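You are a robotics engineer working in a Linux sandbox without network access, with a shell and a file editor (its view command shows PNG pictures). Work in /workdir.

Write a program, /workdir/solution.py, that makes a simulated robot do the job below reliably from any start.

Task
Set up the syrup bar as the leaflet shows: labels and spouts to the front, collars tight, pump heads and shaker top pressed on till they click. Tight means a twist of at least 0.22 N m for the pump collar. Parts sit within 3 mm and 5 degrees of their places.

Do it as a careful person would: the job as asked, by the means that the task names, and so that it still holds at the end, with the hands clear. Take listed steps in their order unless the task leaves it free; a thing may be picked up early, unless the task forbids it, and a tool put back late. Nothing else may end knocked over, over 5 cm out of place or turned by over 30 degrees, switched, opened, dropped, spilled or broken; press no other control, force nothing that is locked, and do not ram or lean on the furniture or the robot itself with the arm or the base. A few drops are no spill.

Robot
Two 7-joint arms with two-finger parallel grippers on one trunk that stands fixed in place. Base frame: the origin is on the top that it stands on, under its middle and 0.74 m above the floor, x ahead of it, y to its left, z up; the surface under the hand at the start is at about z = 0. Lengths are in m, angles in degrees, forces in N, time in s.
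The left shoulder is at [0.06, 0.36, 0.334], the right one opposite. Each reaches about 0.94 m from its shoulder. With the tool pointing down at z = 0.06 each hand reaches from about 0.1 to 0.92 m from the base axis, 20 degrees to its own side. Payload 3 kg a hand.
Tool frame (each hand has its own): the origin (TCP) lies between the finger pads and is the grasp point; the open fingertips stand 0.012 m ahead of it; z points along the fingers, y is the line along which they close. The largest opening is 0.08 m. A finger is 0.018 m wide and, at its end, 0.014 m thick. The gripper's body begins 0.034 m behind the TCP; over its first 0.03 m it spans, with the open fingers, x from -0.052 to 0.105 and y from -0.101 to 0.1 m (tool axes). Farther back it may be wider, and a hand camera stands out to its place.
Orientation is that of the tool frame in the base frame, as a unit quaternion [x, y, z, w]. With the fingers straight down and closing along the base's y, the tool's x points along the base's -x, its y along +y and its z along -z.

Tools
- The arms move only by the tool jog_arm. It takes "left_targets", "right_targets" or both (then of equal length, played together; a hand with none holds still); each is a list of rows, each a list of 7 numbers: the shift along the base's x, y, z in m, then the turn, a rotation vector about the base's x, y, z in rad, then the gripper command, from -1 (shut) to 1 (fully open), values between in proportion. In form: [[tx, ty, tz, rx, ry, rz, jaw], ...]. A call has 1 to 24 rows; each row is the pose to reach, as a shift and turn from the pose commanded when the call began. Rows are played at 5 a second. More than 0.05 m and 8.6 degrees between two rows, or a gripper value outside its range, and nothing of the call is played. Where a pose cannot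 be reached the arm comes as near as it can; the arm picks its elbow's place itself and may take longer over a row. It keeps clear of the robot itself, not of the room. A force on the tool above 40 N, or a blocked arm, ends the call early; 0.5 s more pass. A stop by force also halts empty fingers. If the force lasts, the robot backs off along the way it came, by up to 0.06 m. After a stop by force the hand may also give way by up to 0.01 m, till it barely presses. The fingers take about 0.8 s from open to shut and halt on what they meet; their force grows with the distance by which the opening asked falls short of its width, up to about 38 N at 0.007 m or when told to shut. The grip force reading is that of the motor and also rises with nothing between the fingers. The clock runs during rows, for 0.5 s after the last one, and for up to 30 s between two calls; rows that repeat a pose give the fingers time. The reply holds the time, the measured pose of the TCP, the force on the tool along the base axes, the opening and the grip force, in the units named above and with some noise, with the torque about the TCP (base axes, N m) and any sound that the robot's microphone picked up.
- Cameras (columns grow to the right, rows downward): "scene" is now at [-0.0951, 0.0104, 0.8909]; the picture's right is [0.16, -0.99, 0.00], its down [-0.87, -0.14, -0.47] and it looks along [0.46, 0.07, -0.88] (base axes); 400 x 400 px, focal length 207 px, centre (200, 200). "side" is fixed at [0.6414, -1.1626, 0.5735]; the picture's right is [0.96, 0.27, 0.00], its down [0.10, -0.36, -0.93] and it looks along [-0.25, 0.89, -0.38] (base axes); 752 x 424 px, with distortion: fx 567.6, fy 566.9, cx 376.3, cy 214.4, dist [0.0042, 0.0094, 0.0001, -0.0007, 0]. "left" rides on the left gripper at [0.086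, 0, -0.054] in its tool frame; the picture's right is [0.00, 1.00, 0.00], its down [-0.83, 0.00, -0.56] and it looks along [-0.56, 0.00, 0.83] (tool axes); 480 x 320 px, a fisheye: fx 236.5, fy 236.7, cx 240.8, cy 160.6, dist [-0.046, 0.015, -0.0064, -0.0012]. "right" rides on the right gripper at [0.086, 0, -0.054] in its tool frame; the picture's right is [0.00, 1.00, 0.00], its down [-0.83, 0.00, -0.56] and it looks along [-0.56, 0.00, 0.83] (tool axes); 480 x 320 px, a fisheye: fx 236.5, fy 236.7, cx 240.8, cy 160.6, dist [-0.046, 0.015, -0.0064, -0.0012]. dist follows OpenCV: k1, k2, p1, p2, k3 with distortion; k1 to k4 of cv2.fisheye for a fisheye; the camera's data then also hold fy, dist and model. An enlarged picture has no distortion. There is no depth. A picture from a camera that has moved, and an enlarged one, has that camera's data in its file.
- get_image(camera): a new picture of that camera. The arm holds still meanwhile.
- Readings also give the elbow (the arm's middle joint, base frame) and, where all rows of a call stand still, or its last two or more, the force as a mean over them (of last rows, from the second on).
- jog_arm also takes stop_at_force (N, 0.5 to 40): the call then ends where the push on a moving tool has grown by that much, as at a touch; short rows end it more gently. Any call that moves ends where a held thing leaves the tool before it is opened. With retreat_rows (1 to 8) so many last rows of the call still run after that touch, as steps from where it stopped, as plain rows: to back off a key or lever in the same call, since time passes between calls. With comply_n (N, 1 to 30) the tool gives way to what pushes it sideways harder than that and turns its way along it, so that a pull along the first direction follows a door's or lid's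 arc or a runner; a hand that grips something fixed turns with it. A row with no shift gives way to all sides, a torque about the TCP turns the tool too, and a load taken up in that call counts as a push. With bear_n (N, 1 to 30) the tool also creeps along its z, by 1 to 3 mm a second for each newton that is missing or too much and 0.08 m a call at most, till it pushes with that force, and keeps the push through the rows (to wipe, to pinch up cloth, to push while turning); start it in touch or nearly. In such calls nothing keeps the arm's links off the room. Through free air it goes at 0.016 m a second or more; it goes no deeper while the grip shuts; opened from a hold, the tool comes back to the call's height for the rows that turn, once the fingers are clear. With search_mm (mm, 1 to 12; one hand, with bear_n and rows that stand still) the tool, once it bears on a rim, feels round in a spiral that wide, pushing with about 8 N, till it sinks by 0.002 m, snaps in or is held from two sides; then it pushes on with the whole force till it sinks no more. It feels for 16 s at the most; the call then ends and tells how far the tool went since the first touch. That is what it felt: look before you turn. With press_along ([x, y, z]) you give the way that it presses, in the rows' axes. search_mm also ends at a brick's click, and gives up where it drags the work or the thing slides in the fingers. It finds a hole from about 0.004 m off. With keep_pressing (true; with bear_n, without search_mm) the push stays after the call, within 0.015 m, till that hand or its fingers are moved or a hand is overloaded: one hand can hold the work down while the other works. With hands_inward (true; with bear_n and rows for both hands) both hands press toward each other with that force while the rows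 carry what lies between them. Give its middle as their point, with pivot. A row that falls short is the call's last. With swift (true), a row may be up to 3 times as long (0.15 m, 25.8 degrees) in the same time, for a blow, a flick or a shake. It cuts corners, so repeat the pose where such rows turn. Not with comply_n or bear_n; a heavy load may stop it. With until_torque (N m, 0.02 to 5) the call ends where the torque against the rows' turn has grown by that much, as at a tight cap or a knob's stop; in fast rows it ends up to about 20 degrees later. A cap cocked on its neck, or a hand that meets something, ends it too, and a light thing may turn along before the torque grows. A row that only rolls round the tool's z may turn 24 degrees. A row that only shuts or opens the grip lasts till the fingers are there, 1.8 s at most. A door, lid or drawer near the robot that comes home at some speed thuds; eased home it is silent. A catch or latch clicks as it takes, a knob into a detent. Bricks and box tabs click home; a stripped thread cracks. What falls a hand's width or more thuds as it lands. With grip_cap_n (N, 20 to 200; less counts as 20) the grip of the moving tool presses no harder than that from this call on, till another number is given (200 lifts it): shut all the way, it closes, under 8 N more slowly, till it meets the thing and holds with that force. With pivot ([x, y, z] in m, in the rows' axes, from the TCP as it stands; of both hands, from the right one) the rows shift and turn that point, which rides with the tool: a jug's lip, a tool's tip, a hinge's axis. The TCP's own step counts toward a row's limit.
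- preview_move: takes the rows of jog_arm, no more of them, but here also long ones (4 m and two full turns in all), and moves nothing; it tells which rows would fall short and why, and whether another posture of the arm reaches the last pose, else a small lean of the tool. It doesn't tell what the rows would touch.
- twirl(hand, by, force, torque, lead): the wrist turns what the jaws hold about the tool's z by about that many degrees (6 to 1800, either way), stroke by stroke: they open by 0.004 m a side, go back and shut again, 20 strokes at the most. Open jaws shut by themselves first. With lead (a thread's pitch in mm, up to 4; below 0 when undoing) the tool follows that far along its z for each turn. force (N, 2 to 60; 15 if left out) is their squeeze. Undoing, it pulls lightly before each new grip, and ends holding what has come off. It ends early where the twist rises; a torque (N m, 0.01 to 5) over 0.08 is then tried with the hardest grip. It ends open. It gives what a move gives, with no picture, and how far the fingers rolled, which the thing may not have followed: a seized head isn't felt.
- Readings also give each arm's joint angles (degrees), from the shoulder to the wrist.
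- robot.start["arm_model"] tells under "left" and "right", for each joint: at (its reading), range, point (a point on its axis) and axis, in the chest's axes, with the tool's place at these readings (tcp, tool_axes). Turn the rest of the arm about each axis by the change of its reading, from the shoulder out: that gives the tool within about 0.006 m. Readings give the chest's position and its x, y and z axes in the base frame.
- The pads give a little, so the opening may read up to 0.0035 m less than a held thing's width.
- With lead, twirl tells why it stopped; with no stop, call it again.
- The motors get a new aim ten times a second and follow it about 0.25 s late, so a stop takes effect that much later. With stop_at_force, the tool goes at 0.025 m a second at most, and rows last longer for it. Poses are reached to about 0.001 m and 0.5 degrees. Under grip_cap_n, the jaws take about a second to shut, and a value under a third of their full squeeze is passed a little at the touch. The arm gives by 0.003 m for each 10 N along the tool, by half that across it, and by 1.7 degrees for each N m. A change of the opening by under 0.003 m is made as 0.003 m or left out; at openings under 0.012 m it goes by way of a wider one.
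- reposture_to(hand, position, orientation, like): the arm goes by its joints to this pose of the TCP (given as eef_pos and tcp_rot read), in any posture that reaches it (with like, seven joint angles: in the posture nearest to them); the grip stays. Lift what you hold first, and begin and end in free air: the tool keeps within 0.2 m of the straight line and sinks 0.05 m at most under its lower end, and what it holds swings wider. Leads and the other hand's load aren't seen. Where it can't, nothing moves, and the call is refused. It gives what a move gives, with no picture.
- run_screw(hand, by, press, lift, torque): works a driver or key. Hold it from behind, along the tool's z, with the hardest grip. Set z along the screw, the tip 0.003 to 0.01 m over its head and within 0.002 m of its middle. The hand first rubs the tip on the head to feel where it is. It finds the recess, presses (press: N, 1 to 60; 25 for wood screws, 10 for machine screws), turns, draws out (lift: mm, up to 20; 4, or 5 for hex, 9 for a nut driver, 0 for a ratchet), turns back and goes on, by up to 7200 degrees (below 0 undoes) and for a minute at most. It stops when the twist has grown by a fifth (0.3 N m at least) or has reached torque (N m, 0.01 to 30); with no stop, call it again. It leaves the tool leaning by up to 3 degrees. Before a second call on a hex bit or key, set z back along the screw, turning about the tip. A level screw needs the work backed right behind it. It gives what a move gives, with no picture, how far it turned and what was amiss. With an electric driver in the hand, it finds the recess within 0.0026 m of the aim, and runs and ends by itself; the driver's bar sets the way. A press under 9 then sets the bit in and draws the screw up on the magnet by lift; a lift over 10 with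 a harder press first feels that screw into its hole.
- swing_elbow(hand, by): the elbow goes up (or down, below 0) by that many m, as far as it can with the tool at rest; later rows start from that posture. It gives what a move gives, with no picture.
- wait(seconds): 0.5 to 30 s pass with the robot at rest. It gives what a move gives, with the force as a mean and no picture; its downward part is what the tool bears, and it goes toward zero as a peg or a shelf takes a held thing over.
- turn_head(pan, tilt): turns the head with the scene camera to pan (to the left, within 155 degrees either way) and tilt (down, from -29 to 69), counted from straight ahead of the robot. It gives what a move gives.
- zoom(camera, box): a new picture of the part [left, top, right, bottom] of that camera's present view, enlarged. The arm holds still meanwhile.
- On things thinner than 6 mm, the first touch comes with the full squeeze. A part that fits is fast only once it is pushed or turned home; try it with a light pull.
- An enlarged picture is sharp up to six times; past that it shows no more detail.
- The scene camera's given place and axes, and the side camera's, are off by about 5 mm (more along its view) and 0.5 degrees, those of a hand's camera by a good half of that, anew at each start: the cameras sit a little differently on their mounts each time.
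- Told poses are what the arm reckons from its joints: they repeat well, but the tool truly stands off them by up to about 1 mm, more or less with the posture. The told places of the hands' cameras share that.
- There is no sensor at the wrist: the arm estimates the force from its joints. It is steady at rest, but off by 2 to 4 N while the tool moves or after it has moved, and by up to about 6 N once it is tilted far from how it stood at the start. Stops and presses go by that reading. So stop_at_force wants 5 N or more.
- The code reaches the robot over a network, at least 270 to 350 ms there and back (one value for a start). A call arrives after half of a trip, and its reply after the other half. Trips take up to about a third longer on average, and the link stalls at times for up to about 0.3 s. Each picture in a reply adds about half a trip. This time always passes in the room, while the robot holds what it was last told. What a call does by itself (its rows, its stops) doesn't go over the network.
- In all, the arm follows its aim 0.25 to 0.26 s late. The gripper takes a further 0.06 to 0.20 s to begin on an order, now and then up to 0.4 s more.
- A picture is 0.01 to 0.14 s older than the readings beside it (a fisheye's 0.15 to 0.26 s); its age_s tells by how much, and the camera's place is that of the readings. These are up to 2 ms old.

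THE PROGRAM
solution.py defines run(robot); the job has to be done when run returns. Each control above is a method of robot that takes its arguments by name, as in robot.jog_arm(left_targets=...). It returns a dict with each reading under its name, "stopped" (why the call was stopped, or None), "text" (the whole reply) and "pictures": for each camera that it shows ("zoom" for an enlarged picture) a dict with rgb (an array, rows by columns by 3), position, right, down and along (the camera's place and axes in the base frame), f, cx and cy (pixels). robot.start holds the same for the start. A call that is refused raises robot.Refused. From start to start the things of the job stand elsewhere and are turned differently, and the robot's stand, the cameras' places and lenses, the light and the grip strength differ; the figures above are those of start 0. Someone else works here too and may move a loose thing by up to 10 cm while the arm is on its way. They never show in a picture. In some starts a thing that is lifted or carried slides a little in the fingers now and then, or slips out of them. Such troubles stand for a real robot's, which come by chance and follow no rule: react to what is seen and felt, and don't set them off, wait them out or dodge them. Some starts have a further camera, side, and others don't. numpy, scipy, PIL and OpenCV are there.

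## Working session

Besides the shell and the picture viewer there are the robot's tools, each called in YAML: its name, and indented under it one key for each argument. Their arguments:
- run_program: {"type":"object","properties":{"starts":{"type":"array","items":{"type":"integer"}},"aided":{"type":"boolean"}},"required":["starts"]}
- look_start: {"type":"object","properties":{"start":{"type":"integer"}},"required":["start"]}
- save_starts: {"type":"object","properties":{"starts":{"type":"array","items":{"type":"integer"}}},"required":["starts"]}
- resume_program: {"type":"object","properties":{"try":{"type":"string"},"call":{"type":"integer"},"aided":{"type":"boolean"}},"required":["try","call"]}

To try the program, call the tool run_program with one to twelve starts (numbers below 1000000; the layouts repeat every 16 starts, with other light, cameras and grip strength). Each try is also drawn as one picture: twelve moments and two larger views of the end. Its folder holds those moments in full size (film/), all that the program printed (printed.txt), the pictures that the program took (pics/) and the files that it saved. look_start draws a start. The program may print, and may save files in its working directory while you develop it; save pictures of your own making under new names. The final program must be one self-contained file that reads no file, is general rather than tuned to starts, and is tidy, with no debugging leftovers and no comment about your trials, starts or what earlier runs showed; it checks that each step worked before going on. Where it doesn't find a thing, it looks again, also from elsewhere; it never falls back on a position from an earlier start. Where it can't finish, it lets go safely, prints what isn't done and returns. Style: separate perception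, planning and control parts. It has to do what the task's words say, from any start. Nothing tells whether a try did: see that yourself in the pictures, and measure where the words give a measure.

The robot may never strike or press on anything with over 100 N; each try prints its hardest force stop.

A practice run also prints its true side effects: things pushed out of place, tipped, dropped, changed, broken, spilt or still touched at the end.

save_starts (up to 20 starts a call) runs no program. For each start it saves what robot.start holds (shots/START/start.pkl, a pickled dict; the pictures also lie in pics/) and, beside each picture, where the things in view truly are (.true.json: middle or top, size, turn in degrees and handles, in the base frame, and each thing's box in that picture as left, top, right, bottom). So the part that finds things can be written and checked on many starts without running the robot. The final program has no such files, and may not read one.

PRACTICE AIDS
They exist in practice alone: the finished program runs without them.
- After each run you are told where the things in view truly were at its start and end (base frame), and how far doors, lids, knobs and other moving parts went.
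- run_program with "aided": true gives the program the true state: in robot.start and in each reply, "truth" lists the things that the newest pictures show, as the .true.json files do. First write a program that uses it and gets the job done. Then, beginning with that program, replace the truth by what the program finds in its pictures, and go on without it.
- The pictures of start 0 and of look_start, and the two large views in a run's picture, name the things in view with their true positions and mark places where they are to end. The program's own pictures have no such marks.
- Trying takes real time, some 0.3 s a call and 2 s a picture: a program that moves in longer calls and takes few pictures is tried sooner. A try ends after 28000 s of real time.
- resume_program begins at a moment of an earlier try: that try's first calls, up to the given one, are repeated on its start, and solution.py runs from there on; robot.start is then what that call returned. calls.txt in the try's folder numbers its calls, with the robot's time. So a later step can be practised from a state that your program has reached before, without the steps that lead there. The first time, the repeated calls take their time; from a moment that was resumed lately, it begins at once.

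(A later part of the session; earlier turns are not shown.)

```bash
cd /workdir; cat dev/p2a_fit.py dev/p2b_find.py
```

```text
# ======================================================================================================
# Perception, part 1: pictures, and poses measured from the edges in them
# ======================================================================================================

CAMERA_ON_TOOL = pose((0.086, 0, -0.054), np.array([[0, -0.8272, -0.5619], [1, 0, 0], [0, -0.5619, 0.8272]]))
RESTING = np.array([0.02, 0.02, 0.0002, 0.001, 0.001, 0.5])
UNCALIBRATED = np.array([0.02, 0.02, 0.004, 0.005, 0.005, 0.5])
HELD_FIRM = np.array([0.001, 0.001, 0.0004, 0.007, 0.007, 0.03])
HELD_LOOSELY = np.array([0.004, 0.001, 0.004, 0.01, 0.08, 0.1])


def twist(values):
    return pose(values[:3], Rotation.from_rotvec(values[3:]).as_matrix())


def sample(image, uv):
    flat = np.asarray(uv, np.float32).reshape(-1, 2)
    padded = np.resize(flat, (max(1, -(-len(flat) // 1024)), 1024, 2))
    values = cv2.remap(image, padded, None, cv2.INTER_LINEAR, borderMode=cv2.BORDER_REPLICATE)
    return values.reshape((-1,) + image.shape[2:])[:len(flat)].reshape(np.shape(uv)[:-1] + image.shape[2:])


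def hidden(points, eye, solids, slack=0.0003):
    """Which points have one of the solids between them and the eye."""
    result = np.zeros(len(points), bool)
    if not len(solids):
        return result
    centres = np.array([solid.frame[:3, 3] for solid in solids]) - eye
    sizes = np.linalg.norm([np.add(solid.half, (solid.radius, 0, 0)) for solid in solids], axis=1)
    grazed = (centres ** 2).sum(1)[:, None] - (centres @ unit(points - eye).T) ** 2 < sizes[:, None] ** 2
    for k in np.flatnonzero(grazed.any(1)):
        solid, back, chosen = solids[k], inverse(solids[k].frame), grazed[k] & ~result
        start = apply(back, points[chosen])
        ray = apply(back, eye) - start + 1e-9
        half = np.array(solid.half) + [solid.radius, solid.radius, 0] - slack
        a, b = (-half - start) / ray, (half - start) / ray
        enter, leave = np.minimum(a, b).max(1), np.maximum(a, b).min(1)
        if solid.radius:
            square = (ray[:, :2] ** 2).sum(1)
            middle = -(start[:, :2] * ray[:, :2]).sum(1) / square
            reach = middle ** 2 - ((start[:, :2] ** 2).sum(1) - half[0] ** 2) / square
            enter = np.maximum(enter, middle - np.sqrt(np.maximum(reach, 0)))
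            leave = np.minimum(leave, middle + np.sqrt(np.maximum(reach, 0)))
        result[chosen] = np.maximum(enter, 0) < np.minimum(leave, 1)
    return result


@dataclass
class Tones:
    """The smoothed logarithm of a picture's colours, with the size of its slope's noise."""
    image: np.ndarray
    noise: float
    blur: float

    @cached_property
    def edges(self):
        """For each pixel, twice the direction across an edge, as a vector that is as long as the edge is clear."""
        gx, gy = (cv2.Sobel(self.image, cv2.CV_32F, *order, scale=1 / 8) for order in ((1, 0), (0, 1)))
        xx, yy, xy = (np.einsum("ijk,ijk->ij", a, b) for a, b in ((gx, gx), (gy, gy), (gx, gy)))
        window = 2 * int(self.blur + 0.5) + 1
        scale = cv2.dilate(xx + yy, np.ones((window, window))) + (2.5 * self.noise) ** 2
        return np.dstack([(xx - yy) / scale, 2 * xy / scale]).astype(np.float32)


class Picture:
    """A picture with its camera. `mount` corrects the told pose; `blockers` are solids that may hide things."""

    def __init__(self, data, camera, mount=np.eye(4), blockers=()):
        self.rgb, self.camera, self.blockers = data["rgb"], camera, list(blockers)
        axes = Rotation.from_matrix(np.column_stack([data["right"], data["down"], data["along"]])).as_matrix()
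        self.told = pose(data["position"], axes)
        self.pose = self.told @ mount
        self.focal = np.array([data["f"], data.get("fy", data["f"])])
        self.centre = np.array([data["cx"], data["cy"]]) - (0.5 if camera == "scene" else 0.0)
        self.fisheye = data["dist"] if data.get("model") == "fisheye" else None
        self.size = np.array(self.rgb.shape[1::-1])
        self.logarithm = np.log(self.rgb + np.float32(0.15 * np.percentile(self.rgb[::4, ::4], 75) + 2))
        self._tones = {}

    @property
    def eye(self):
        return self.pose[:3, 3]

    def project(self, points):
        local = (points - self.eye) @ self.pose[:3, :3]
        if self.fisheye is None:
            return local[..., :2] / np.maximum(local[..., 2:], 1e-4) * self.focal + self.centre
        radius = np.linalg.norm(local[..., :2], axis=-1, keepdims=True) + 1e-12
        angle = np.minimum(np.arctan2(radius, local[..., 2:]), 1.4)
        bent = angle * np.polyval(np.r_[self.fisheye[::-1], 1], angle ** 2)
        return local[..., :2] / radius * bent * self.focal + self.centre

    def shows(self, uv, border=3):
        u, v = np.moveaxis(uv, -1, 0)
        inside = (u > border) & (v > border) & (u < self.size[0] - 1 - border) & (v < self.size[1] - 1 - border)
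        return inside if self.fisheye is None else inside & (np.linalg.norm(uv - self.centre, axis=-1) < 0.48 * self.size[0])

    def grain(self, point):
        """The size of a pixel at this point."""
        return np.linalg.norm(point - self.eye) / self.focal[0]

    def tones(self, blur):
        blur = 2 ** (round(2 * np.log2(max(blur, 0.7))) / 2)
        if blur not in self._tones:
            image = cv2.GaussianBlur(self.logarithm, (0, 0), blur)
            noise = np.median(np.linalg.norm(np.diff(image[::5], axis=1), axis=-1)) + 0.004 / blur
            self._tones[blur] = Tones(image, noise, blur)
        return self._tones[blur]


class Outline:
    """The edge points of a shape at pose T that a picture shows, or with `whole` all that face its camera."""

    def __init__(self, shape, T, picture, whole=False):
        eye = apply(inverse(T), picture.eye)
        rows = np.vstack(shape.edges(eye))
        keep = ~hidden(rows[:, :3], eye, shape.opaque) & (np.abs((unit(rows[:, :3] - eye) * rows[:, 3:]).sum(1)) < 0.96)
        if not whole:
            points = apply(T, rows[keep, :3])
            keep[keep] = picture.shows(picture.project(points)) & ~hidden(points, picture.eye, picture.blockers)
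        self.picture, self.index, self.local = picture, np.flatnonzero(keep), rows[keep]
        self.place(T)

    def place(self, T):
        self.points = apply(T, self.local[:, :3])
        self.uv = self.picture.project(self.points)
        self.along = unit(self.picture.project(self.points + 1e-5 * self.local[:, 3:] @ T[:3, :3].T) - self.uv)
        self.across = self.along[:, ::-1] * [1, -1]

    def match(self, reach):
        """For each point: how far off the likeliest edge within `reach` lies, how sure that is, and
        the direction in space in which that distance is counted."""
        picture = self.picture
        slopes = np.stack([((picture.project(self.points + 1e-5 * axis) - self.uv) * self.across).sum(1) / 1e-5
                           for axis in np.eye(3)], 1)
        scale = np.linalg.norm(slopes, axis=1)
        pixels = max(reach * np.median(scale), 1.3)
        blur = max(pixels / 5, 0.8)
        tones = picture.tones(blur)
        steps = np.arange(-pixels - 1.5 * blur, pixels + 1.6 * blur, blur / 2)
        steps -= steps.mean()
        strip = (self.uv[:, None, None] + steps[:, None, None] * self.across[:, None, None]
                 + blur * np.array([-3, -1, 1, 3])[:, None] * self.along[:, None, None])
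        slope = np.gradient(sample(tones.image, strip), blur / 2, axis=1)
        strength = np.linalg.norm(slope.mean(2), axis=-1)
        ragged = slope.var(2).sum(-1)[:, 1:-1]
        before, here, after = strength[:, :-2], strength[:, 1:-1], strength[:, 2:]
        offsets = steps[1:-1] + blur / 4 * np.clip((after - before) / np.maximum(2 * here - before - after, 1e-9), -1, 1)
        clear = np.where((here > before) & (here >= after), here ** 2 / (here ** 2 + (1.5 * tones.noise) ** 2 + 2 * ragged), 0)
        merit = clear * (here / strength.max(1, keepdims=True).clip(1e-9)) ** 0.7 * np.exp(-(offsets / pixels) ** 2)
        best = (np.arange(len(merit)), merit.argmax(1))
        sure = clear[best] * np.clip(1 - (offsets[best] / pixels) ** 2, 0, 1) ** 2
        return offsets[best] / scale, sure, slopes / scale[:, None]


@dataclass
class Fit:
    pose: np.ndarray
    support: float
    count: int


def levers(points, directions, frame):
    """How a distance along each direction grows with a twist of the points in `frame`."""
    return np.hstack([directions @ frame[:3, :3], np.cross(points - frame[:3, 3], directions) @ frame[:3, :3]])


def refine(shape, T, pictures, freedom=RESTING, reach=0.002, axes=None, expected=None):
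    """Draws the shape's edges onto those in the pictures. `freedom` is how far the pose is likely to be
    from `expected`, as shifts and turns in the frame `axes`."""
    expected = T if expected is None else expected
    axes = expected if axes is None else axes
    change = inverse(axes) @ T @ inverse(expected) @ axes
    state = np.r_[change[:3, 3], Rotation.from_matrix(change[:3, :3]).as_rotvec()]
    finest = max(0.0004, 1.3 * min(p.grain(T[:3, 3]) for p in pictures))
    fit = Fit(T, 0.0, 0)
    for window in np.r_[np.geomspace(max(reach, finest), finest, 6), finest, finest]:
        normal, pull, sures = np.diag(freedom ** -2.0), -state / freedom ** 2, []
        for outline in (Outline(shape, T, picture) for picture in pictures):
            if len(outline.points) > 5:
                offsets, sure, directions = outline.match(window)
                J = levers(outline.points, directions, shifted(axes, axes[:3, :3] @ state[:3]))
                weight = sure * min(1, 100 / len(sure)) / (0.6 * window) ** 2
                normal, pull = normal + J.T @ (J * weight[:, None]), pull + J.T @ (weight * offsets)
                sures.append(sure)
        if not sures:
            break
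        state = state + np.linalg.solve(normal, pull)
        T = axes @ twist(state) @ inverse(axes) @ expected
        fit = Fit(T, np.concatenate(sures).mean(), sum(map(len, sures)))
    return fit


def search(shape, guesses, shifts, picture, step, keep=3):
    """The poses among all guesses, each moved by all shifts, whose edges lie best on the picture's."""
    edges = picture.tones(0.7 * step / picture.grain(guesses[0][:3, 3])).edges
    scores = np.zeros((len(guesses), len(shifts)))
    for k, T in enumerate(guesses):
        outline = Outline(shape, T, picture)
        every = len(outline.points) // 120 + 1
        points, (nx, ny) = outline.points[::every], outline.across[::every].T
        uv = picture.project(points + shifts[:, None])
        seen = picture.shows(uv)
        agreement = np.einsum("spk,kp->sp", sample(edges, uv), [nx * nx - ny * ny, 2 * nx * ny])
        scores[k] = (agreement * seen).sum(1) / (seen.sum(1) + 10)
    found = []
    for _ in range(keep):
        k, i = np.unravel_index(scores.argmax(), scores.shape)
        found.append(shifted(guesses[k], shifts[i]))
        near = [j for j, T in enumerate(guesses) if np.linalg.norm(rotation_between(T, guesses[k])) < 15 * DEG]
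        scores[np.ix_(near, np.linalg.norm(shifts - shifts[i], axis=1) < 2.5 * step)] = -1
    return found


def grid_of(step, *spans):
    """Shifts within an ellipse whose half axes are the given vectors."""
    counts = [max(1, int(round(np.linalg.norm(v) / step))) for v in spans]
    t = np.stack(np.meshgrid(*[np.linspace(-1, 1, 2 * n + 1) for n in counts]), -1).reshape(-1, len(spans))
    return t[np.linalg.norm(t, axis=1) < 1.1] @ np.array(spans)


def locate(shape, T, picture, radius, swing=0.0, freedom=RESTING):
    """The best fit of an upright shape within `radius` of T, and turned by up to `swing` from it."""
    step = max(radius / 14, 0.0007, 0.8 * picture.grain(T[:3, 3]))
    swing = min(swing, shape.symmetry / 2)
    count = int(np.ceil(swing * shape.radius / (2 * step)))
    guesses = [T @ upright(0, 0, 0, yaw) for yaw in np.linspace(-swing, swing, 2 * count + 1) * (count > 0)]
    if freedom[2] > 0.002:
        guesses = [shifted(G, depth * picture.pose[:3, 2]) for G in guesses for depth in freedom[2] * np.linspace(-2, 2, 7)]
    starts = search(shape, guesses, grid_of(step, (radius, 0, 0), (0, radius, 0)), picture, step)
    return max((refine(shape, start, [picture], freedom, 2 * step) for start in starts), key=lambda fit: fit.support)


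def locate_in_hand(shape, T, tool, picture):
    """The fit of a shape that is held at T, unless one that has slid along the pads, or turned between them, fits better."""
    firm = refine(shape, T, [picture], HELD_FIRM, 0.0012, tool)
    pitches = np.linspace(-1, 1, 2 * int(np.linalg.norm(T[:3, 3] - tool[:3, 3]) / 0.02 + shape.radius / 0.012) + 3) * 10 * DEG
    yaws = np.linspace(-1, 1, 7) * 9 * DEG if shape in (HEAD, *FLASKS) else [0.0]
    guesses = [tool @ pose(rotation=turn("y", pitch)) @ inverse(tool) @ T @ upright(0, 0, 0, yaw) for pitch in pitches for yaw in yaws]
    starts = [firm.pose] + search(shape, guesses, grid_of(0.0008, 0.007 * tool[:3, 0], 0.007 * tool[:3, 2]), picture, 0.0008)
    slid = max((refine(shape, start, [picture], HELD_LOOSELY, 0.0015, tool, T) for start in starts), key=lambda fit: fit.support)
    log('   firm/slid', round(firm.support, 2), round(slid.support, 2))
    return slid if slid.support > firm.support + 0.06 else firm


def calibrate(shape, pictures, seen_at, known=None):
    """Fits a resting shape's pose, unless it is `known`, together with the error of the camera's mount, starting
    from where each picture by itself shows it. Returns the fit and the mount."""
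    spread = np.r_[RESTING if known is None else [0.0003] * 6, [0.003] * 3, [0.006] * 3]
    state = np.zeros(12)
    T = upright(*seen_at[0][:2, 3], 0, yaw_of(seen_at[0])) if known is None else known
    in_camera = [inverse(picture.pose) @ seen for picture, seen in zip(pictures, seen_at)]
    for round_, window in enumerate((0.001, 0.001, 0.001, 0.001, 0.001, 0.0008, 0.0008)):
        normal, pull, sures = np.diag(spread ** -2.0), -state / spread ** 2, []
        for picture, seen in zip(pictures, in_camera):
            picture.pose = picture.told @ twist(state[6:])
            joint = T @ twist(state[:6])
            outline = Outline(shape, picture.pose @ seen if round_ < 4 else joint, picture)
            offsets, sure, directions = outline.match(window)
            offsets = offsets + ((outline.points - apply(joint, outline.local[:, :3])) * directions).sum(1)
            J = np.hstack([levers(outline.points, directions, joint), -levers(outline.points, directions, picture.pose)])
            weight = sure * min(1, 30 / len(sure)) / 0.0007 ** 2 / (1 + (round_ > 1) * (offsets / 0.001) ** 2)
            normal, pull = normal + J.T @ (J * weight[:, None]), pull + J.T @ (weight * offsets)
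            sures.append(sure)
        state = state + np.linalg.solve(normal, pull)
    return Fit(T @ twist(state[:6]), min(sure.mean() for sure in sures), sum(map(len, sures))), twist(state[6:])


# ======================================================================================================
# Perception, part 2: finding the things on the table
# ======================================================================================================

WHOLE_AREA = np.array([[-0.02, 0.78], [-0.85, 0.85]])


@dataclass
class Paint:
    """The tint that a thing shows at the points `core` (its brightness, redness and blueness against the table's),
    and the share of its edges that can be made out from afar."""
    core: np.ndarray
    tint: tuple
    spread: tuple
    clarity: float = 0.62

    def likeness(self, colours, table):
        tints = (colours - table) @ [[1 / 3, 1, 0], [1 / 3, -1, -1], [1 / 3, 0, 1]]
        return np.exp(-0.5 * (tints - self.tint) ** 2 @ np.power(self.spread, -2)).astype(np.float32)


def lattice(xs, ys, zs):
    return np.stack(np.meshgrid(xs, ys, zs), -1).reshape(-1, 3)


def rings(z, *radii):
    return np.vstack([circle(radius, z, 12)[:, :3] for radius in radii])


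FLASK_CORE = lattice((-0.02, 0.02), (-0.02, 0.02), (0.04, 0.06, 0.08, 0.09, 0.1))
PAINTS = {
    STAND: Paint(lattice(np.linspace(-0.18, 0.18, 12), (-0.05, 0, 0.05), [0.03]), (-0.8, 0, 0.1), (0.35, 0.17, 0.14), 0.5),
    RACK: Paint(lattice((-0.1, -0.052, 0, 0.052, 0.1), (-0.015, 0, 0.015), [RACK_Z]), (-0.1, 0.12, -0.17), (0.3, 0.08, 0.08), 0.72),
    TROUGH: Paint(lattice(np.linspace(-0.13, 0.13, 9), (-0.01, 0, 0.01), [0.02]), (0.1, -0.07, 0.13), (0.45, 0.12, 0.09), 0.56),
    FLASKS[0]: Paint(FLASK_CORE, (0.05, 0, -0.2), (0.3, 0.07, 0.08)),
    FLASKS[1]: Paint(FLASK_CORE, (-0.86, 0.11, 0.02), (0.35, 0.12, 0.1)),
    FLASKS[2]: Paint(FLASK_CORE, (-0.72, 0.6, 0.15), (0.35, 0.22, 0.12)),
    FLASKS[3]: Paint(FLASK_CORE, (-0.5, -0.45, -0.32), (0.35, 0.2, 0.17)),
    SHAKER: Paint(rings(0.03, 0.007, 0.014, 0.02), (-0.07, 0.23, 0.14), (0.3, 0.12, 0.08), 0.38),
    HEAD: Paint(rings(0.02, 0.007), (-0.75, -0.1, 0.17), (0.35, 0.12, 0.1), 0.7),
    COLLAR: Paint(rings(0.017, 0.012), (-0.15, 0.12, -0.54), (0.45, 0.15, 0.2), 0.75),
    TOP: Paint(rings(0.016, 0.01, 0.018), (0.1, -0.08, 0.14), (0.6, 0.15, 0.12), 0.48),
}


def plan_view(picture, z, step, area):
    """The picture's colours on a level grid at height z, the grid's points, and which of them it shows."""
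    x, y = (np.arange(low, high, step) for low, high in area)
    points = np.stack([*np.meshgrid(x, y), np.full((len(y), len(x)), z)], -1)
    uv = picture.project(points)
    coarse = points[::4, ::4]
    covered = hidden(coarse.reshape(-1, 3), picture.eye, picture.blockers).reshape(coarse.shape[:2])
    shown = picture.shows(uv) & ~np.repeat(np.repeat(covered, 4, 0), 4, 1)[:len(y), :len(x)]
    blur = 0.4 * step / picture.grain(points.mean((0, 1)))
    return sample(picture.tones(blur).image, uv), points, shown


def table_colour(picture, area):
    colours, _, shown = plan_view(picture, 0, 0.004, area)
    return np.median(colours[shown] if shown.any() else colours.reshape(-1, 3), axis=0)


def table_edges(picture, table):
    """The table's area, from where its colour ends at the sides and from the dark gap at its far edge."""
    colours, points, shown = plan_view(picture, 0, 0.004, np.array([[0.3, 0.92], [-1.0, 1.0]]))
    x, y = points[0, :, 0], points[:, 0, 1]
    plain = Paint(None, (-0.1, 0, 0), (0.45, 0.12, 0.15)).likeness(colours, table) > 0.25
    share = (plain & shown)[:, x < 0.75].sum(1) / shown[:, x < 0.75].sum(1).clip(1)
    left = y[(y > 0.42) & ((ndimage.maximum_filter1d(share, 15, origin=-7) < 0.2) | (y == y[-1]))][0]
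    brightness = np.median(colours[(y > left - 1.0) & (y < left)].mean(-1), axis=0)
    far = x[x > 0.7][np.gradient(brightness)[x > 0.7].argmin()]
    return np.array([[WHOLE_AREA[0, 0], far], [WHOLE_AREA[1, 0], left]])


def lid_template(shape, yaw, step, half):
    """Layers that correlate with edge directions along the lid's outline and with the right colour inside it."""
    rows, spin = np.vstack(shape.creases), np.exp(1j * yaw)
    rows = rows[np.abs(rows[:, 2] - shape.lid) < 0.0025]
    edge, along, core = ((v[:, 0] + 1j * v[:, 1]) * spin for v in (rows, rows[:, 3:], PAINTS[shape].core))
    template = np.zeros((2 * half + 1, 2 * half + 1, 3), np.float32)
    for layer, (places, weights) in enumerate(((edge, -(along ** 2).real), (edge, -(along ** 2).imag), (core, 0.5))):
        cells = tuple(np.round(v / step).astype(int) + half for v in (places.imag, places.real))
        np.add.at(template[..., layer], cells, weights / max(1, len(places)))
    return template


def lid_matches(shape, picture, area, table):
    """Upright poses within the area at which the picture looks most like the shape's lid, the best first."""
    step = max(np.clip(shape.radius / 30, 0.0008, 0.003), picture.grain(np.r_[area.mean(1), 0]))
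    half = int(shape.radius / step) + 1
    colours, points, shown = plan_view(picture, shape.lid, step, area + [-half * step, half * step])
    if shown.sum() < 100:
        return
    image = cv2.GaussianBlur(colours, (0, 0), 0.6)
    noise = np.median(np.linalg.norm(np.diff(image, axis=1), axis=-1)[shown[:, 1:]]) + 0.004
    likeness = PAINTS[shape].likeness(cv2.GaussianBlur(colours, (0, 0), 0.0015 / step), table) * shown
    layers = cv2.GaussianBlur(np.dstack([Tones(image, noise, 1).edges * shown[..., None], likeness]), (0, 0), 0.6)
    likely = cv2.dilate(cv2.GaussianBlur(likeness, (0, 0), 0.005 / step), np.ones((int(max(0.025, shape.radius) / step),) * 2)) > 0.35
    patches = ndimage.find_objects(ndimage.label(likely[half:-half, half:-half])[0])
    points, best = points[half:-half, half:-half], np.zeros(np.subtract(shown.shape, 2 * half), np.float32)
    best_yaw = np.zeros(best.shape)
    for yaw in np.linspace(0, shape.symmetry, int(shape.symmetry * half / 2.5) + 1, endpoint=False):
        template = lid_template(shape, yaw, step, half)
        for patch in patches:
            score = cv2.matchTemplate(layers[tuple(slice(s.start, s.stop + 2 * half) for s in patch)], template, cv2.TM_CCORR)
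            best_yaw[patch][score > best[patch]], best[patch] = yaw, np.maximum(best[patch], score)
    while best.max() > 0.2:
        cell = np.unravel_index(best.argmax(), best.shape)
        yield upright(*points[cell][:2], 0, best_yaw[cell])
        cv2.circle(best, (int(cell[1]), int(cell[0])), int(min(1.5 * shape.radius, 0.035) / step), 0, -1)


def spot(shape, picture, area, count, taken=(), freedom=RESTING):
    """Sightings (score, pose) of the shape standing within the area and clear of the solids `taken`, the surest first."""
    table, paint, found = table_colour(picture, area), PAINTS[shape], []
    for T in lid_matches(shape, picture, area, table):
        if len(taken) and distances(taken, apply(T, paint.core * [1, 1, 0] + 0.01 * UP)).min() < 0:
            continue
        yaws = (0, np.pi) if shape is STAND else (0,)
        fit = max((locate(shape, T @ upright(0, 0, 0, yaw), picture, 0.009, 0, freedom) for yaw in yaws), key=lambda fit: fit.support)
        colour = np.median(sample(picture.tones(1).image, picture.project(apply(fit.pose, paint.core))), axis=0)
        share = fit.count / len(Outline(shape, fit.pose, picture, whole=True).points)
        found.append((fit.support / paint.clarity * paint.likeness(colour, table) ** 0.3 * min(1, share / 0.7), fit.pose))
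        if len(found) == count + 2:
            break
    return sorted(found, key=lambda sighting: -sighting[0])


def spot_leaflet(picture, area):
    guesses = [upright(0.56, area[1, 1] - 0.65, 0, yaw) for yaw in np.arange(-115, -64, 2.5) * DEG]
    starts = search(LEAFLET, guesses, grid_of(0.006, (0.16, 0, 0), (0, 0.35, 0)), picture, 0.006, 2)
    return max((locate(LEAFLET, start, picture, 0.035, 2 * DEG) for start in starts), key=lambda fit: fit.support)


def label_signs(T, picture):
    """For each face of a flask that the picture shows well (by quarter turns from its front): how much it looks like
    the label, which has dark lettering on paper under a coloured band."""
    x, z = np.arange(-0.015, 0.015, 0.0004), np.arange(0.036, 0.086, 0.0004)
    signs = {}
    for quarter in range(4):
        face = T @ upright(0, 0, 0, quarter * np.pi / 2)
        points = apply(face, lattice(x, [-0.025], z)).reshape(len(x), len(z), 3)
        uv, probes = picture.project(points), points[::12, ::12].reshape(-1, 3)
        facing = unit(picture.eye - points.mean((0, 1))) @ -face[:3, 1]
        if facing > 0.27 and picture.shows(uv).all() and hidden(probes, picture.eye, picture.blockers).mean() < 0.2:
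            colours = sample(picture.tones(0.7).image, uv)
            strokes = cv2.morphologyEx(colours.mean(-1), cv2.MORPH_BLACKHAT, np.ones((1, 31)))
            paper, band = (np.median(colours[:, np.abs(z - height) < 0.004], axis=(0, 1)) for height in (0.067, 0.081))
            signs[quarter] = np.sqrt(np.percentile(strokes[:, np.abs(z - 0.054) < 0.009], 90) * max(0.0, (paper - band).max()))
    return signs
```

```bash
cd /workdir; cat dev/p3_plan.py
```

```text
# ======================================================================================================
# Planning, part 1: kinematics, clearance, postures and ways
# ======================================================================================================

# Modified Denavit-Hartenberg rows (a, d, cos alpha, sin alpha) of the arm, and the tool on its last link.
LINKS = [(0, 0.333, 1, 0), (0, 0, 0, -1), (0, 0.316, 0, 1), (0.0825, 0, 0, 1), (-0.0825, 0.384, 0, -1),
         (0, 0, 0, 1), (0.088, 0, 0, 1)]
TOOL_ON_WRIST = pose((0, 0, 0.207), turn("z", np.pi))
EASY_POSTURE = np.array([0, 0, 0, -120, 0, 120, 0]) * DEG

# Balls (link, x, y, z, radius) that cover the arm; link 8 is the tool. The first ones stay round the shoulder.
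SHOULDER_BALLS = 8
ARM_BALLS = np.array([
    (0, 0, 0, 0.05, 0.085), (0, -0.08, 0, 0.04, 0.08),
    (1, 0, -0.065, 0, 0.064), (1, 0, -0.03, -0.05, 0.062), (1, 0, 0, -0.12, 0.06), (1, 0, 0, -0.19, 0.06),
    (2, 0, 0, 0.065, 0.064), (2, 0, -0.05, 0.03, 0.062), (2, 0, -0.12, 0, 0.06), (2, 0, -0.18, 0, 0.06),
    (3, 0, 0, -0.09, 0.06), (3, 0.035, 0.02, -0.045, 0.058), (3, 0.0825, 0.055, 0, 0.057),
    (4, 0, 0, 0.055, 0.057), (4, -0.045, 0.04, 0.025, 0.058), (4, -0.0825, 0.09, 0, 0.06),
    (5, 0, 0, -0.23, 0.06), (5, 0, 0.03, -0.18, 0.055), (5, 0, 0.07, -0.13, 0.04), (5, 0, 0.085, -0.07, 0.042),
    (5, 0, 0.075, 0, 0.056),
    (6, 0, 0, -0.005, 0.056), (6, 0.088, 0.035, 0, 0.05), (6, 0.088, -0.015, 0, 0.05),
    (7, 0, 0, 0.07, 0.048), (8, 0, -0.058, -0.122, 0.032)])
HAND_BALLS = np.array(
    [(8, 0, y, z, 0.025) for y in np.linspace(-0.079, 0.079, 7) for z in (-0.057, -0.078)]
    + [(8, -0.036, y, z, 0.017) for y in (-0.02, 0, 0.02) for z in (-0.056, -0.08)]
    + [(8, 0.088, 0, -0.056, 0.021), (8, 0.06, 0, -0.075, 0.014), (8, 0.035, 0, -0.09, 0.016)])
FINGER_BALLS = np.array([(8, 0, 0.007, 0.003, 0.01), (8, 0, 0.01, -0.011, 0.011), (8, 0, 0.013, -0.026, 0.013)])
ARM_MARGIN, HAND_MARGIN, POST_MARGIN, JOINT_MARGIN = 0.008, 0.002, 0.01, 4 * DEG
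WIDE_BERTH, NARROW_BERTH = 0.035, 0.015

HEAD_POST = [cylinder(0.058, (0, 0.09)), box((-0.115, 0.075), (-0.03, 0.03), (0.085, 0.12)),
             Solid(pose((-0.095, 0, 0.39), turn("y", -17.5 * DEG)), (0, 0, 0.3), 0.028),
             Solid(pose((-0.15, 0, 0.8), turn("y", 10 * DEG)), (0, 0, 0.18), 0.07)]


def link_pose(i, angle):
    a, d, ca, sa = LINKS[i]
    c, s = np.cos(angle), np.sin(angle)
    T = np.zeros(np.shape(angle) + (4, 4))
    T[..., 0, 0], T[..., 0, 1], T[..., 0, 3] = c, -s, a
    T[..., 1, 0], T[..., 1, 1], T[..., 1, 2], T[..., 1, 3] = s * ca, c * ca, -sa, -d * sa
    T[..., 2, 0], T[..., 2, 1], T[..., 2, 2], T[..., 2, 3] = s * sa, c * sa, ca, d * ca
    T[..., 3, 3] = 1
    return T


class Arm:
    """Kinematics of one arm. Postures are rows of seven angles in the convention of LINKS."""

    def __init__(self, hand, model):
        side = -1 if hand == "left" else 1
        self.hand = hand
        self.sign = np.array([side, 1, side, -1, side, -1, side])
        self.zero = np.array([0, 0, 0, 0, 0, np.pi, 0])
        self.base = pose((*model["point"][0][:2], 0.001))
        self.low, self.high = np.sort(self.from_readings(np.array(model["range"]).T), axis=0)

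    def from_readings(self, readings):
        return np.radians(readings) * self.sign + self.zero

    def to_readings(self, q):
        return np.degrees((q - self.zero) * self.sign)

    def frames(self, q):
        chain = [np.broadcast_to(self.base, q.shape[:-1] + (4, 4))]
        for i in range(7):
            chain.append(chain[-1] @ link_pose(i, q[..., i]))
        return np.stack(chain + [chain[-1] @ TOOL_ON_WRIST], -3)

    def tool(self, q):
        return self.frames(q)[..., 8, :, :]

    @staticmethod
    def jacobian(frames):
        axes = frames[..., 1:8, :3, 2]
        levers = frames[..., 8:, :3, 3] - frames[..., 1:8, :3, 3]
        return np.swapaxes(np.concatenate([np.cross(axes, levers), axes], -1), -1, -2)

    def joint_room(self, q):
        return np.minimum(q - self.low, self.high - q).min(-1)

    def postures(self, T, spacing=14 * DEG):
        """Postures that put the tool at T, in closed form for a sweep of the last joint."""
        q7 = np.linspace(self.low[6], self.high[6], 329)
        wrist = inverse(self.base) @ T @ inverse(TOOL_ON_WRIST) @ np.linalg.inv(link_pose(6, q7))
        shoulder = np.einsum("nji,nj->ni", wrist[:, :3, :3], [0, 0, LINKS[0][1]] - wrist[:, :3, 3])
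        offset, upper, fore = LINKS[3][0], LINKS[2][1], LINKS[4][1]
        a, b = np.hypot(offset, upper), np.hypot(offset, fore)
        bend = (a * a + b * b - (shoulder ** 2).sum(1)) / (2 * a * b)
        q4 = np.arccos(np.clip(bend, -1, 1)) - np.pi - np.arctan(offset / upper) - np.arctan(offset / fore)
        seen = np.linalg.inv(link_pose(3, q4) @ link_pose(4, 0 * q4)) @ [0, 0, -upper, 1]
        slant = seen[:, 2] / np.hypot(shoulder[:, 0], shoulder[:, 1])
        found = []
        for branch in (1, -1):
            q6 = np.arctan2(shoulder[:, 0], shoulder[:, 1]) + branch * np.arccos(np.clip(slant, -1, 1))
            w = np.einsum("nij,nj->ni", link_pose(5, q6)[:, :3, :3], shoulder)
            q5 = np.arctan2(seen[:, 1], seen[:, 0]) - np.arctan2(w[:, 1], w[:, 0])
            R = wrist[:, :3, :3] @ np.swapaxes((link_pose(3, q4) @ link_pose(4, q5) @ link_pose(5, q6))[:, :3, :3], 1, 2)
            for k in (1, -1):
                q = np.stack([np.arctan2(k * R[:, 1, 2], k * R[:, 0, 2]), k * np.arccos(np.clip(R[:, 2, 2], -1, 1)),
                              np.arctan2(k * R[:, 2, 1], -k * R[:, 2, 0]), q4, q5, q6, q7], 1)
                found.append(q[(np.abs(bend) < 1) & (np.abs(slant) < 1)])
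        q = (np.concatenate(found) - self.low) % (2 * np.pi) + self.low
        q = q[self.joint_room(q) > JOINT_MARGIN]
        travelled = np.cumsum(np.linalg.norm(np.diff(q, axis=0, prepend=q[:1]), axis=1))
        return q[np.unique(travelled // spacing, return_index=True)[1]]

    def step_to(self, q, T):
        """One least-motion step of postures q toward the tool pose T, and how far off they were."""
        frames = self.frames(q)
        tool = frames[..., 8, :, :]
        error = np.concatenate([T[..., :3, 3] - tool[..., :3, 3],
                                np.cross(tool[..., :3, :3], T[..., :3, :3], axis=-2).sum(-1) / 2], -1)
        J = self.jacobian(frames)
        Jt = np.swapaxes(J, -1, -2)
        step = (Jt @ np.linalg.solve(J @ Jt + 1e-5 * np.eye(6), error[..., None]))[..., 0]
        return q + step, np.linalg.norm(error * [1, 1, 1, 0.2, 0.2, 0.2], axis=-1)

    def follow(self, q, poses):
        """The postures (steps, n, 7) that straight moves through `poses` lead to, and which ones keep up."""
        trail, keeps_up = [q], np.ones(len(q), bool)
        for A, B in zip(poses, poses[1:]):
            shift, spin = B[:3, 3] - A[:3, 3], rotation_between(A, B)
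            count = int(max(np.linalg.norm(shift) / 0.03, np.linalg.norm(spin) / (10 * DEG))) + 1
            for t in np.arange(1, count + 1) / count:
                T = pose(A[:3, 3] + t * shift, Rotation.from_rotvec(t * spin).as_matrix() @ A[:3, :3])
                q, error = self.step_to(self.step_to(q, T)[0], T)
                keeps_up &= (error < 0.005) & (np.abs(q - trail[-1]).max(-1) < 25 * DEG)
                trail.append(q)
        return np.array(trail), keeps_up

    def balls(self, q, table):
        frames = self.frames(q)[..., table[:, 0].astype(int), :3, :]
        return (frames[..., :3] @ table[:, 1:4, None])[..., 0] + frames[..., 3]


class Space:
    """What one arm, with its opening and load, has to keep clear of, and how far the load may lean on its way."""

    def __init__(self, arm, solids, other_arm, other_q, opening=0.08, load=(), max_lean=np.pi):
        fingers = FINGER_BALLS + [0, 0, opening / 2, 0, 0]
        self.arm, self.solids, self.max_lean = arm, list(solids), max_lean
        self.table = np.vstack([ARM_BALLS, HAND_BALLS, fingers, fingers * [1, 1, -1, 1, 1], np.reshape(load, (-1, 5))])
        self.radii = self.table[:, 4]
        self.margins = np.zeros(len(self.table))
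        self.margins[:len(ARM_BALLS) + len(HAND_BALLS)] = HAND_MARGIN
        self.margins[:len(ARM_BALLS)] = ARM_MARGIN
        self.moving = np.arange(len(self.table)) >= SHOULDER_BALLS
        other = np.vstack([ARM_BALLS, HAND_BALLS[::3], [(8, 0, y, -0.012, 0.03) for y in (-0.04, 0.04)]])
        self.other_centres, self.other_radii = other_arm.balls(other_q, other), self._guarded(other)

    @staticmethod
    def _guarded(table):
        """The radii within which the robot does not let its moving parts come near these balls."""
        return table[:, 4] + np.where((table[:, 0] <= 1) & (np.abs(table[:, 2]) < 0.01), 0.026, 0.016)

    def clearances(self, q):
        """The least room, beyond the margins, of the arm's links and of the hand with its load."""
        centres = self.arm.balls(q, self.table).astype(np.float32)
        links = self.table[:, 0]
        room = distances(self.solids, centres).min(-1) - self.margins
        robot = np.minimum(distances(HEAD_POST, centres).min(-1) - POST_MARGIN, self._gaps(centres, self.other_centres, self.other_radii))
        for near, far in ((links <= 1, links >= 5), (links == 2, links >= 6), (links == 3, links >= 8)):
            gaps = self._gaps(centres[..., far, :], centres[..., near, :], self._guarded(self.table[near]))
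            robot[..., far] = np.minimum(robot[..., far], gaps)
        room = np.minimum(room, robot) - self.radii
        return room[..., self.moving & (links < 7)].min(-1), room[..., links >= 7].min(-1)

    @staticmethod
    def _gaps(points, centres, radii):
        squares = ((points ** 2).sum(-1)[..., None] + (centres ** 2).sum(-1)[..., None, :]
                   - 2 * points @ np.swapaxes(centres, -1, -2))
        return (np.sqrt(np.maximum(squares, 0)) - radii).min(-1)

    def rate(self, q, poses):
        """A cost for each start posture of going straight through `poses`; infinite where it can't."""
        trail, keeps_up = self.arm.follow(q, poses)
        joints = self.arm.joint_room(trail).min(0)
        cost = np.full(len(q), np.inf)
        ok = np.flatnonzero(keeps_up & (joints > JOINT_MARGIN))
        if len(ok):
            trail = trail[:, ok]
            links, hand = (room.min(0) for room in self.clearances(trail))
            agility = np.linalg.svd(self.arm.jacobian(self.arm.frames(trail[[0, -1]])), compute_uv=False)[..., -1].min(0)
            value = (3 * np.clip(1 - links / 0.06, 0, 1) ** 2 + 2 * np.clip(1 - hand / 0.02, 0, 1) ** 2
                     + 3 * np.clip(1 - joints[ok] / (25 * DEG), 0, 1) ** 2 + 3 * np.clip(1 - agility / 0.1, 0, 1) ** 2
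                     + 0.25 * (((trail[0] - EASY_POSTURE) * [0.6, 0.6, 1, 0.3, 1, 0.5, 0.5]) ** 2).sum(-1))
            cost[ok] = np.where((links > 0) & (hand > 0) & (agility > 0.025), value, np.inf)
        return cost

    def best_postures(self, poses, near=None):
        """(cost, start posture) for going straight through `poses`, the best first."""
        q = self.arm.postures(poses[0])
        if len(q):
            q = q[np.minimum(*self.clearances(q)) > 0]
        if not len(q):
            return []
        cost = self.rate(q, poses)
        if near is not None:
            cost = cost + 0.15 * np.abs(q - near).max(-1)
        return [(cost[i], q[i]) for i in np.argsort(cost) if np.isfinite(cost[i])]

    def leg_is_free(self, start, goal, margin):
        """Whether a straight move of the joints is clear and keeps the tool near its line and its lean."""
        t = np.linspace(0, 1, int(np.abs(goal - start).max() / (2.5 * DEG)) + 3)[:, None]
        q = start + t * (goal - start)
        tools = self.arm.tool(q)
        points = tools[:, :3, 3]
        line = unit(points[-1] - points[0])
        along = np.clip((points - points[0]) @ line, 0, np.linalg.norm(points[-1] - points[0]))
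        gravity = tools[:, 2, :3]
        if (np.linalg.norm(points - points[0] - along[:, None] * line, axis=1).max() > 0.15
                or points[:, 2].min() < min(points[0, 2], points[-1, 2]) - 0.035
                or (gravity @ gravity[0]).min() < np.cos(self.max_lean)):
            return False
        ramp = np.minimum(t, 1 - t)[:, 0] * np.abs(goal - start).max() / (20 * DEG)
        for room, wanted, gain in zip(self.clearances(q), (0.015, margin), (0.008, margin)):
            at_ends = np.where(t[:, 0] < 0.5, room[0], room[-1])
            if (room < np.minimum(wanted, at_ends - 0.002 + gain * ramp)).any():
                return False
        return True

    def _middle(self, start, goal, rise):
        """A posture half way, with the tool at the ends' height plus `rise`."""
        q = (start + goal) / 2
        A, B = self.arm.tool(np.array([start, goal]))
        for _ in range(8):
            T = self.arm.tool(q)
            if self.max_lean < np.pi / 2:
                T[:3, :3] = Rotation.from_rotvec(np.cross(T[:3, :3] @ A[2, :3], UP)).as_matrix() @ T[:3, :3]
            T[2, 3] += np.clip((A[2, 3] + B[2, 3]) / 2 + rise - T[2, 3], -0.05, 0.05)
            q = self.arm.step_to(q, T)[0]
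        return q

    def _split(self, start, goal, margin, depth):
        if self.leg_is_free(start, goal, margin):
            return [goal]
        for rise in (0.0, 0.06, 0.14) if depth else ():
            middle = self._middle(start, goal, rise)
            if self.arm.joint_room(middle) > JOINT_MARGIN and min(self.clearances(middle)) > 0.015:
                first = self._split(start, middle, margin, depth - 1)
                second = first and self._split(middle, goal, margin, depth - 1)
                if second:
                    return first + second
        return None

    def _above(self, q):
        """The posture q, and those that a free move straight up from it leads to."""
        found = [q]
        for rise in (0.06, 0.13, 0.2):
            T = self.arm.tool(q)
            trail, keeps_up = self.arm.follow(q[None], [T, raised(T, rise)])
            if keeps_up[0] and self.arm.joint_room(trail[-1, 0]) > JOINT_MARGIN and self.leg_is_free(q, trail[-1, 0], 0.0):
                found.append(trail[-1, 0])
        return found

    def _stopovers(self, start, goal):
        """Postures in free air ahead of the arm, by how short a detour they make."""
        A = self.arm.tool(start)
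        lean = turn("z", np.pi - np.arctan2(A[0, 1], -A[1, 1])) @ A[:3, :3] if self.max_lean < np.pi / 2 else turn("y", np.pi)
        stops = np.concatenate([self.arm.postures(pose((x, y, z), turn("z", heading) @ lean), 40 * DEG)
                                for x, y in self.arm.base[:2, 3] * [[1, 0.9], [1, 0.4], [1, -0.1]] + [[0.4, 0], [0.34, 0], [0.24, 0]]
                                for z in (0.38, 0.52) for heading in np.arange(0, 360, 60) * DEG])
        stops = stops[np.minimum(*self.clearances(stops)) > 0.03]
        return stops[np.argsort(np.linalg.norm(stops - start, axis=1) + np.linalg.norm(stops - goal, axis=1))]

    def way(self, start, goal):
        """Postures to pass through from start to goal by straight moves of the joints, or None."""
        if self.leg_is_free(start, goal, WIDE_BERTH):
            return [goal]
        starts, goals = self._above(start), self._above(goal)
        pairs = sorted(np.ndindex(len(starts), len(goals)), key=sum)
        for margin, depth in ((WIDE_BERTH, 0), (WIDE_BERTH, 1), (NARROW_BERTH, 2)):
            for i, j in pairs if depth == 0 else pairs[::max(1, len(pairs) - 1)]:
                legs = self._split(starts[i], goals[j], margin, depth)
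                if legs:
                    return [starts[i]] * (i > 0) + legs + [goal] * (j > 0)
        for stop in self._stopovers(start, goal)[:12]:
            first, second = (next((legs + [end] * (q is not end) for q in above[::max(1, len(above) - 1)]
                                   if (legs := self._split(stop, q, NARROW_BERTH, 2))), None)
                             for end, above in ((start, starts), (goal, goals)))
            if first and second:
                return first[-2::-1] + [stop] + second
        return None


def arm_shadow(arm, q, last_link=8):
    """Solids that stand for the arm, up to a link, where it hides things from a camera."""
    table = np.vstack([ARM_BALLS, HAND_BALLS[::2]])
    table = table[table[:, 0] <= last_link]
    return [cylinder(radius, span(centre[2], 0.6 * radius), *centre[:2]) for centre, radius in zip(arm.balls(q, table), table[:, 4])]
```

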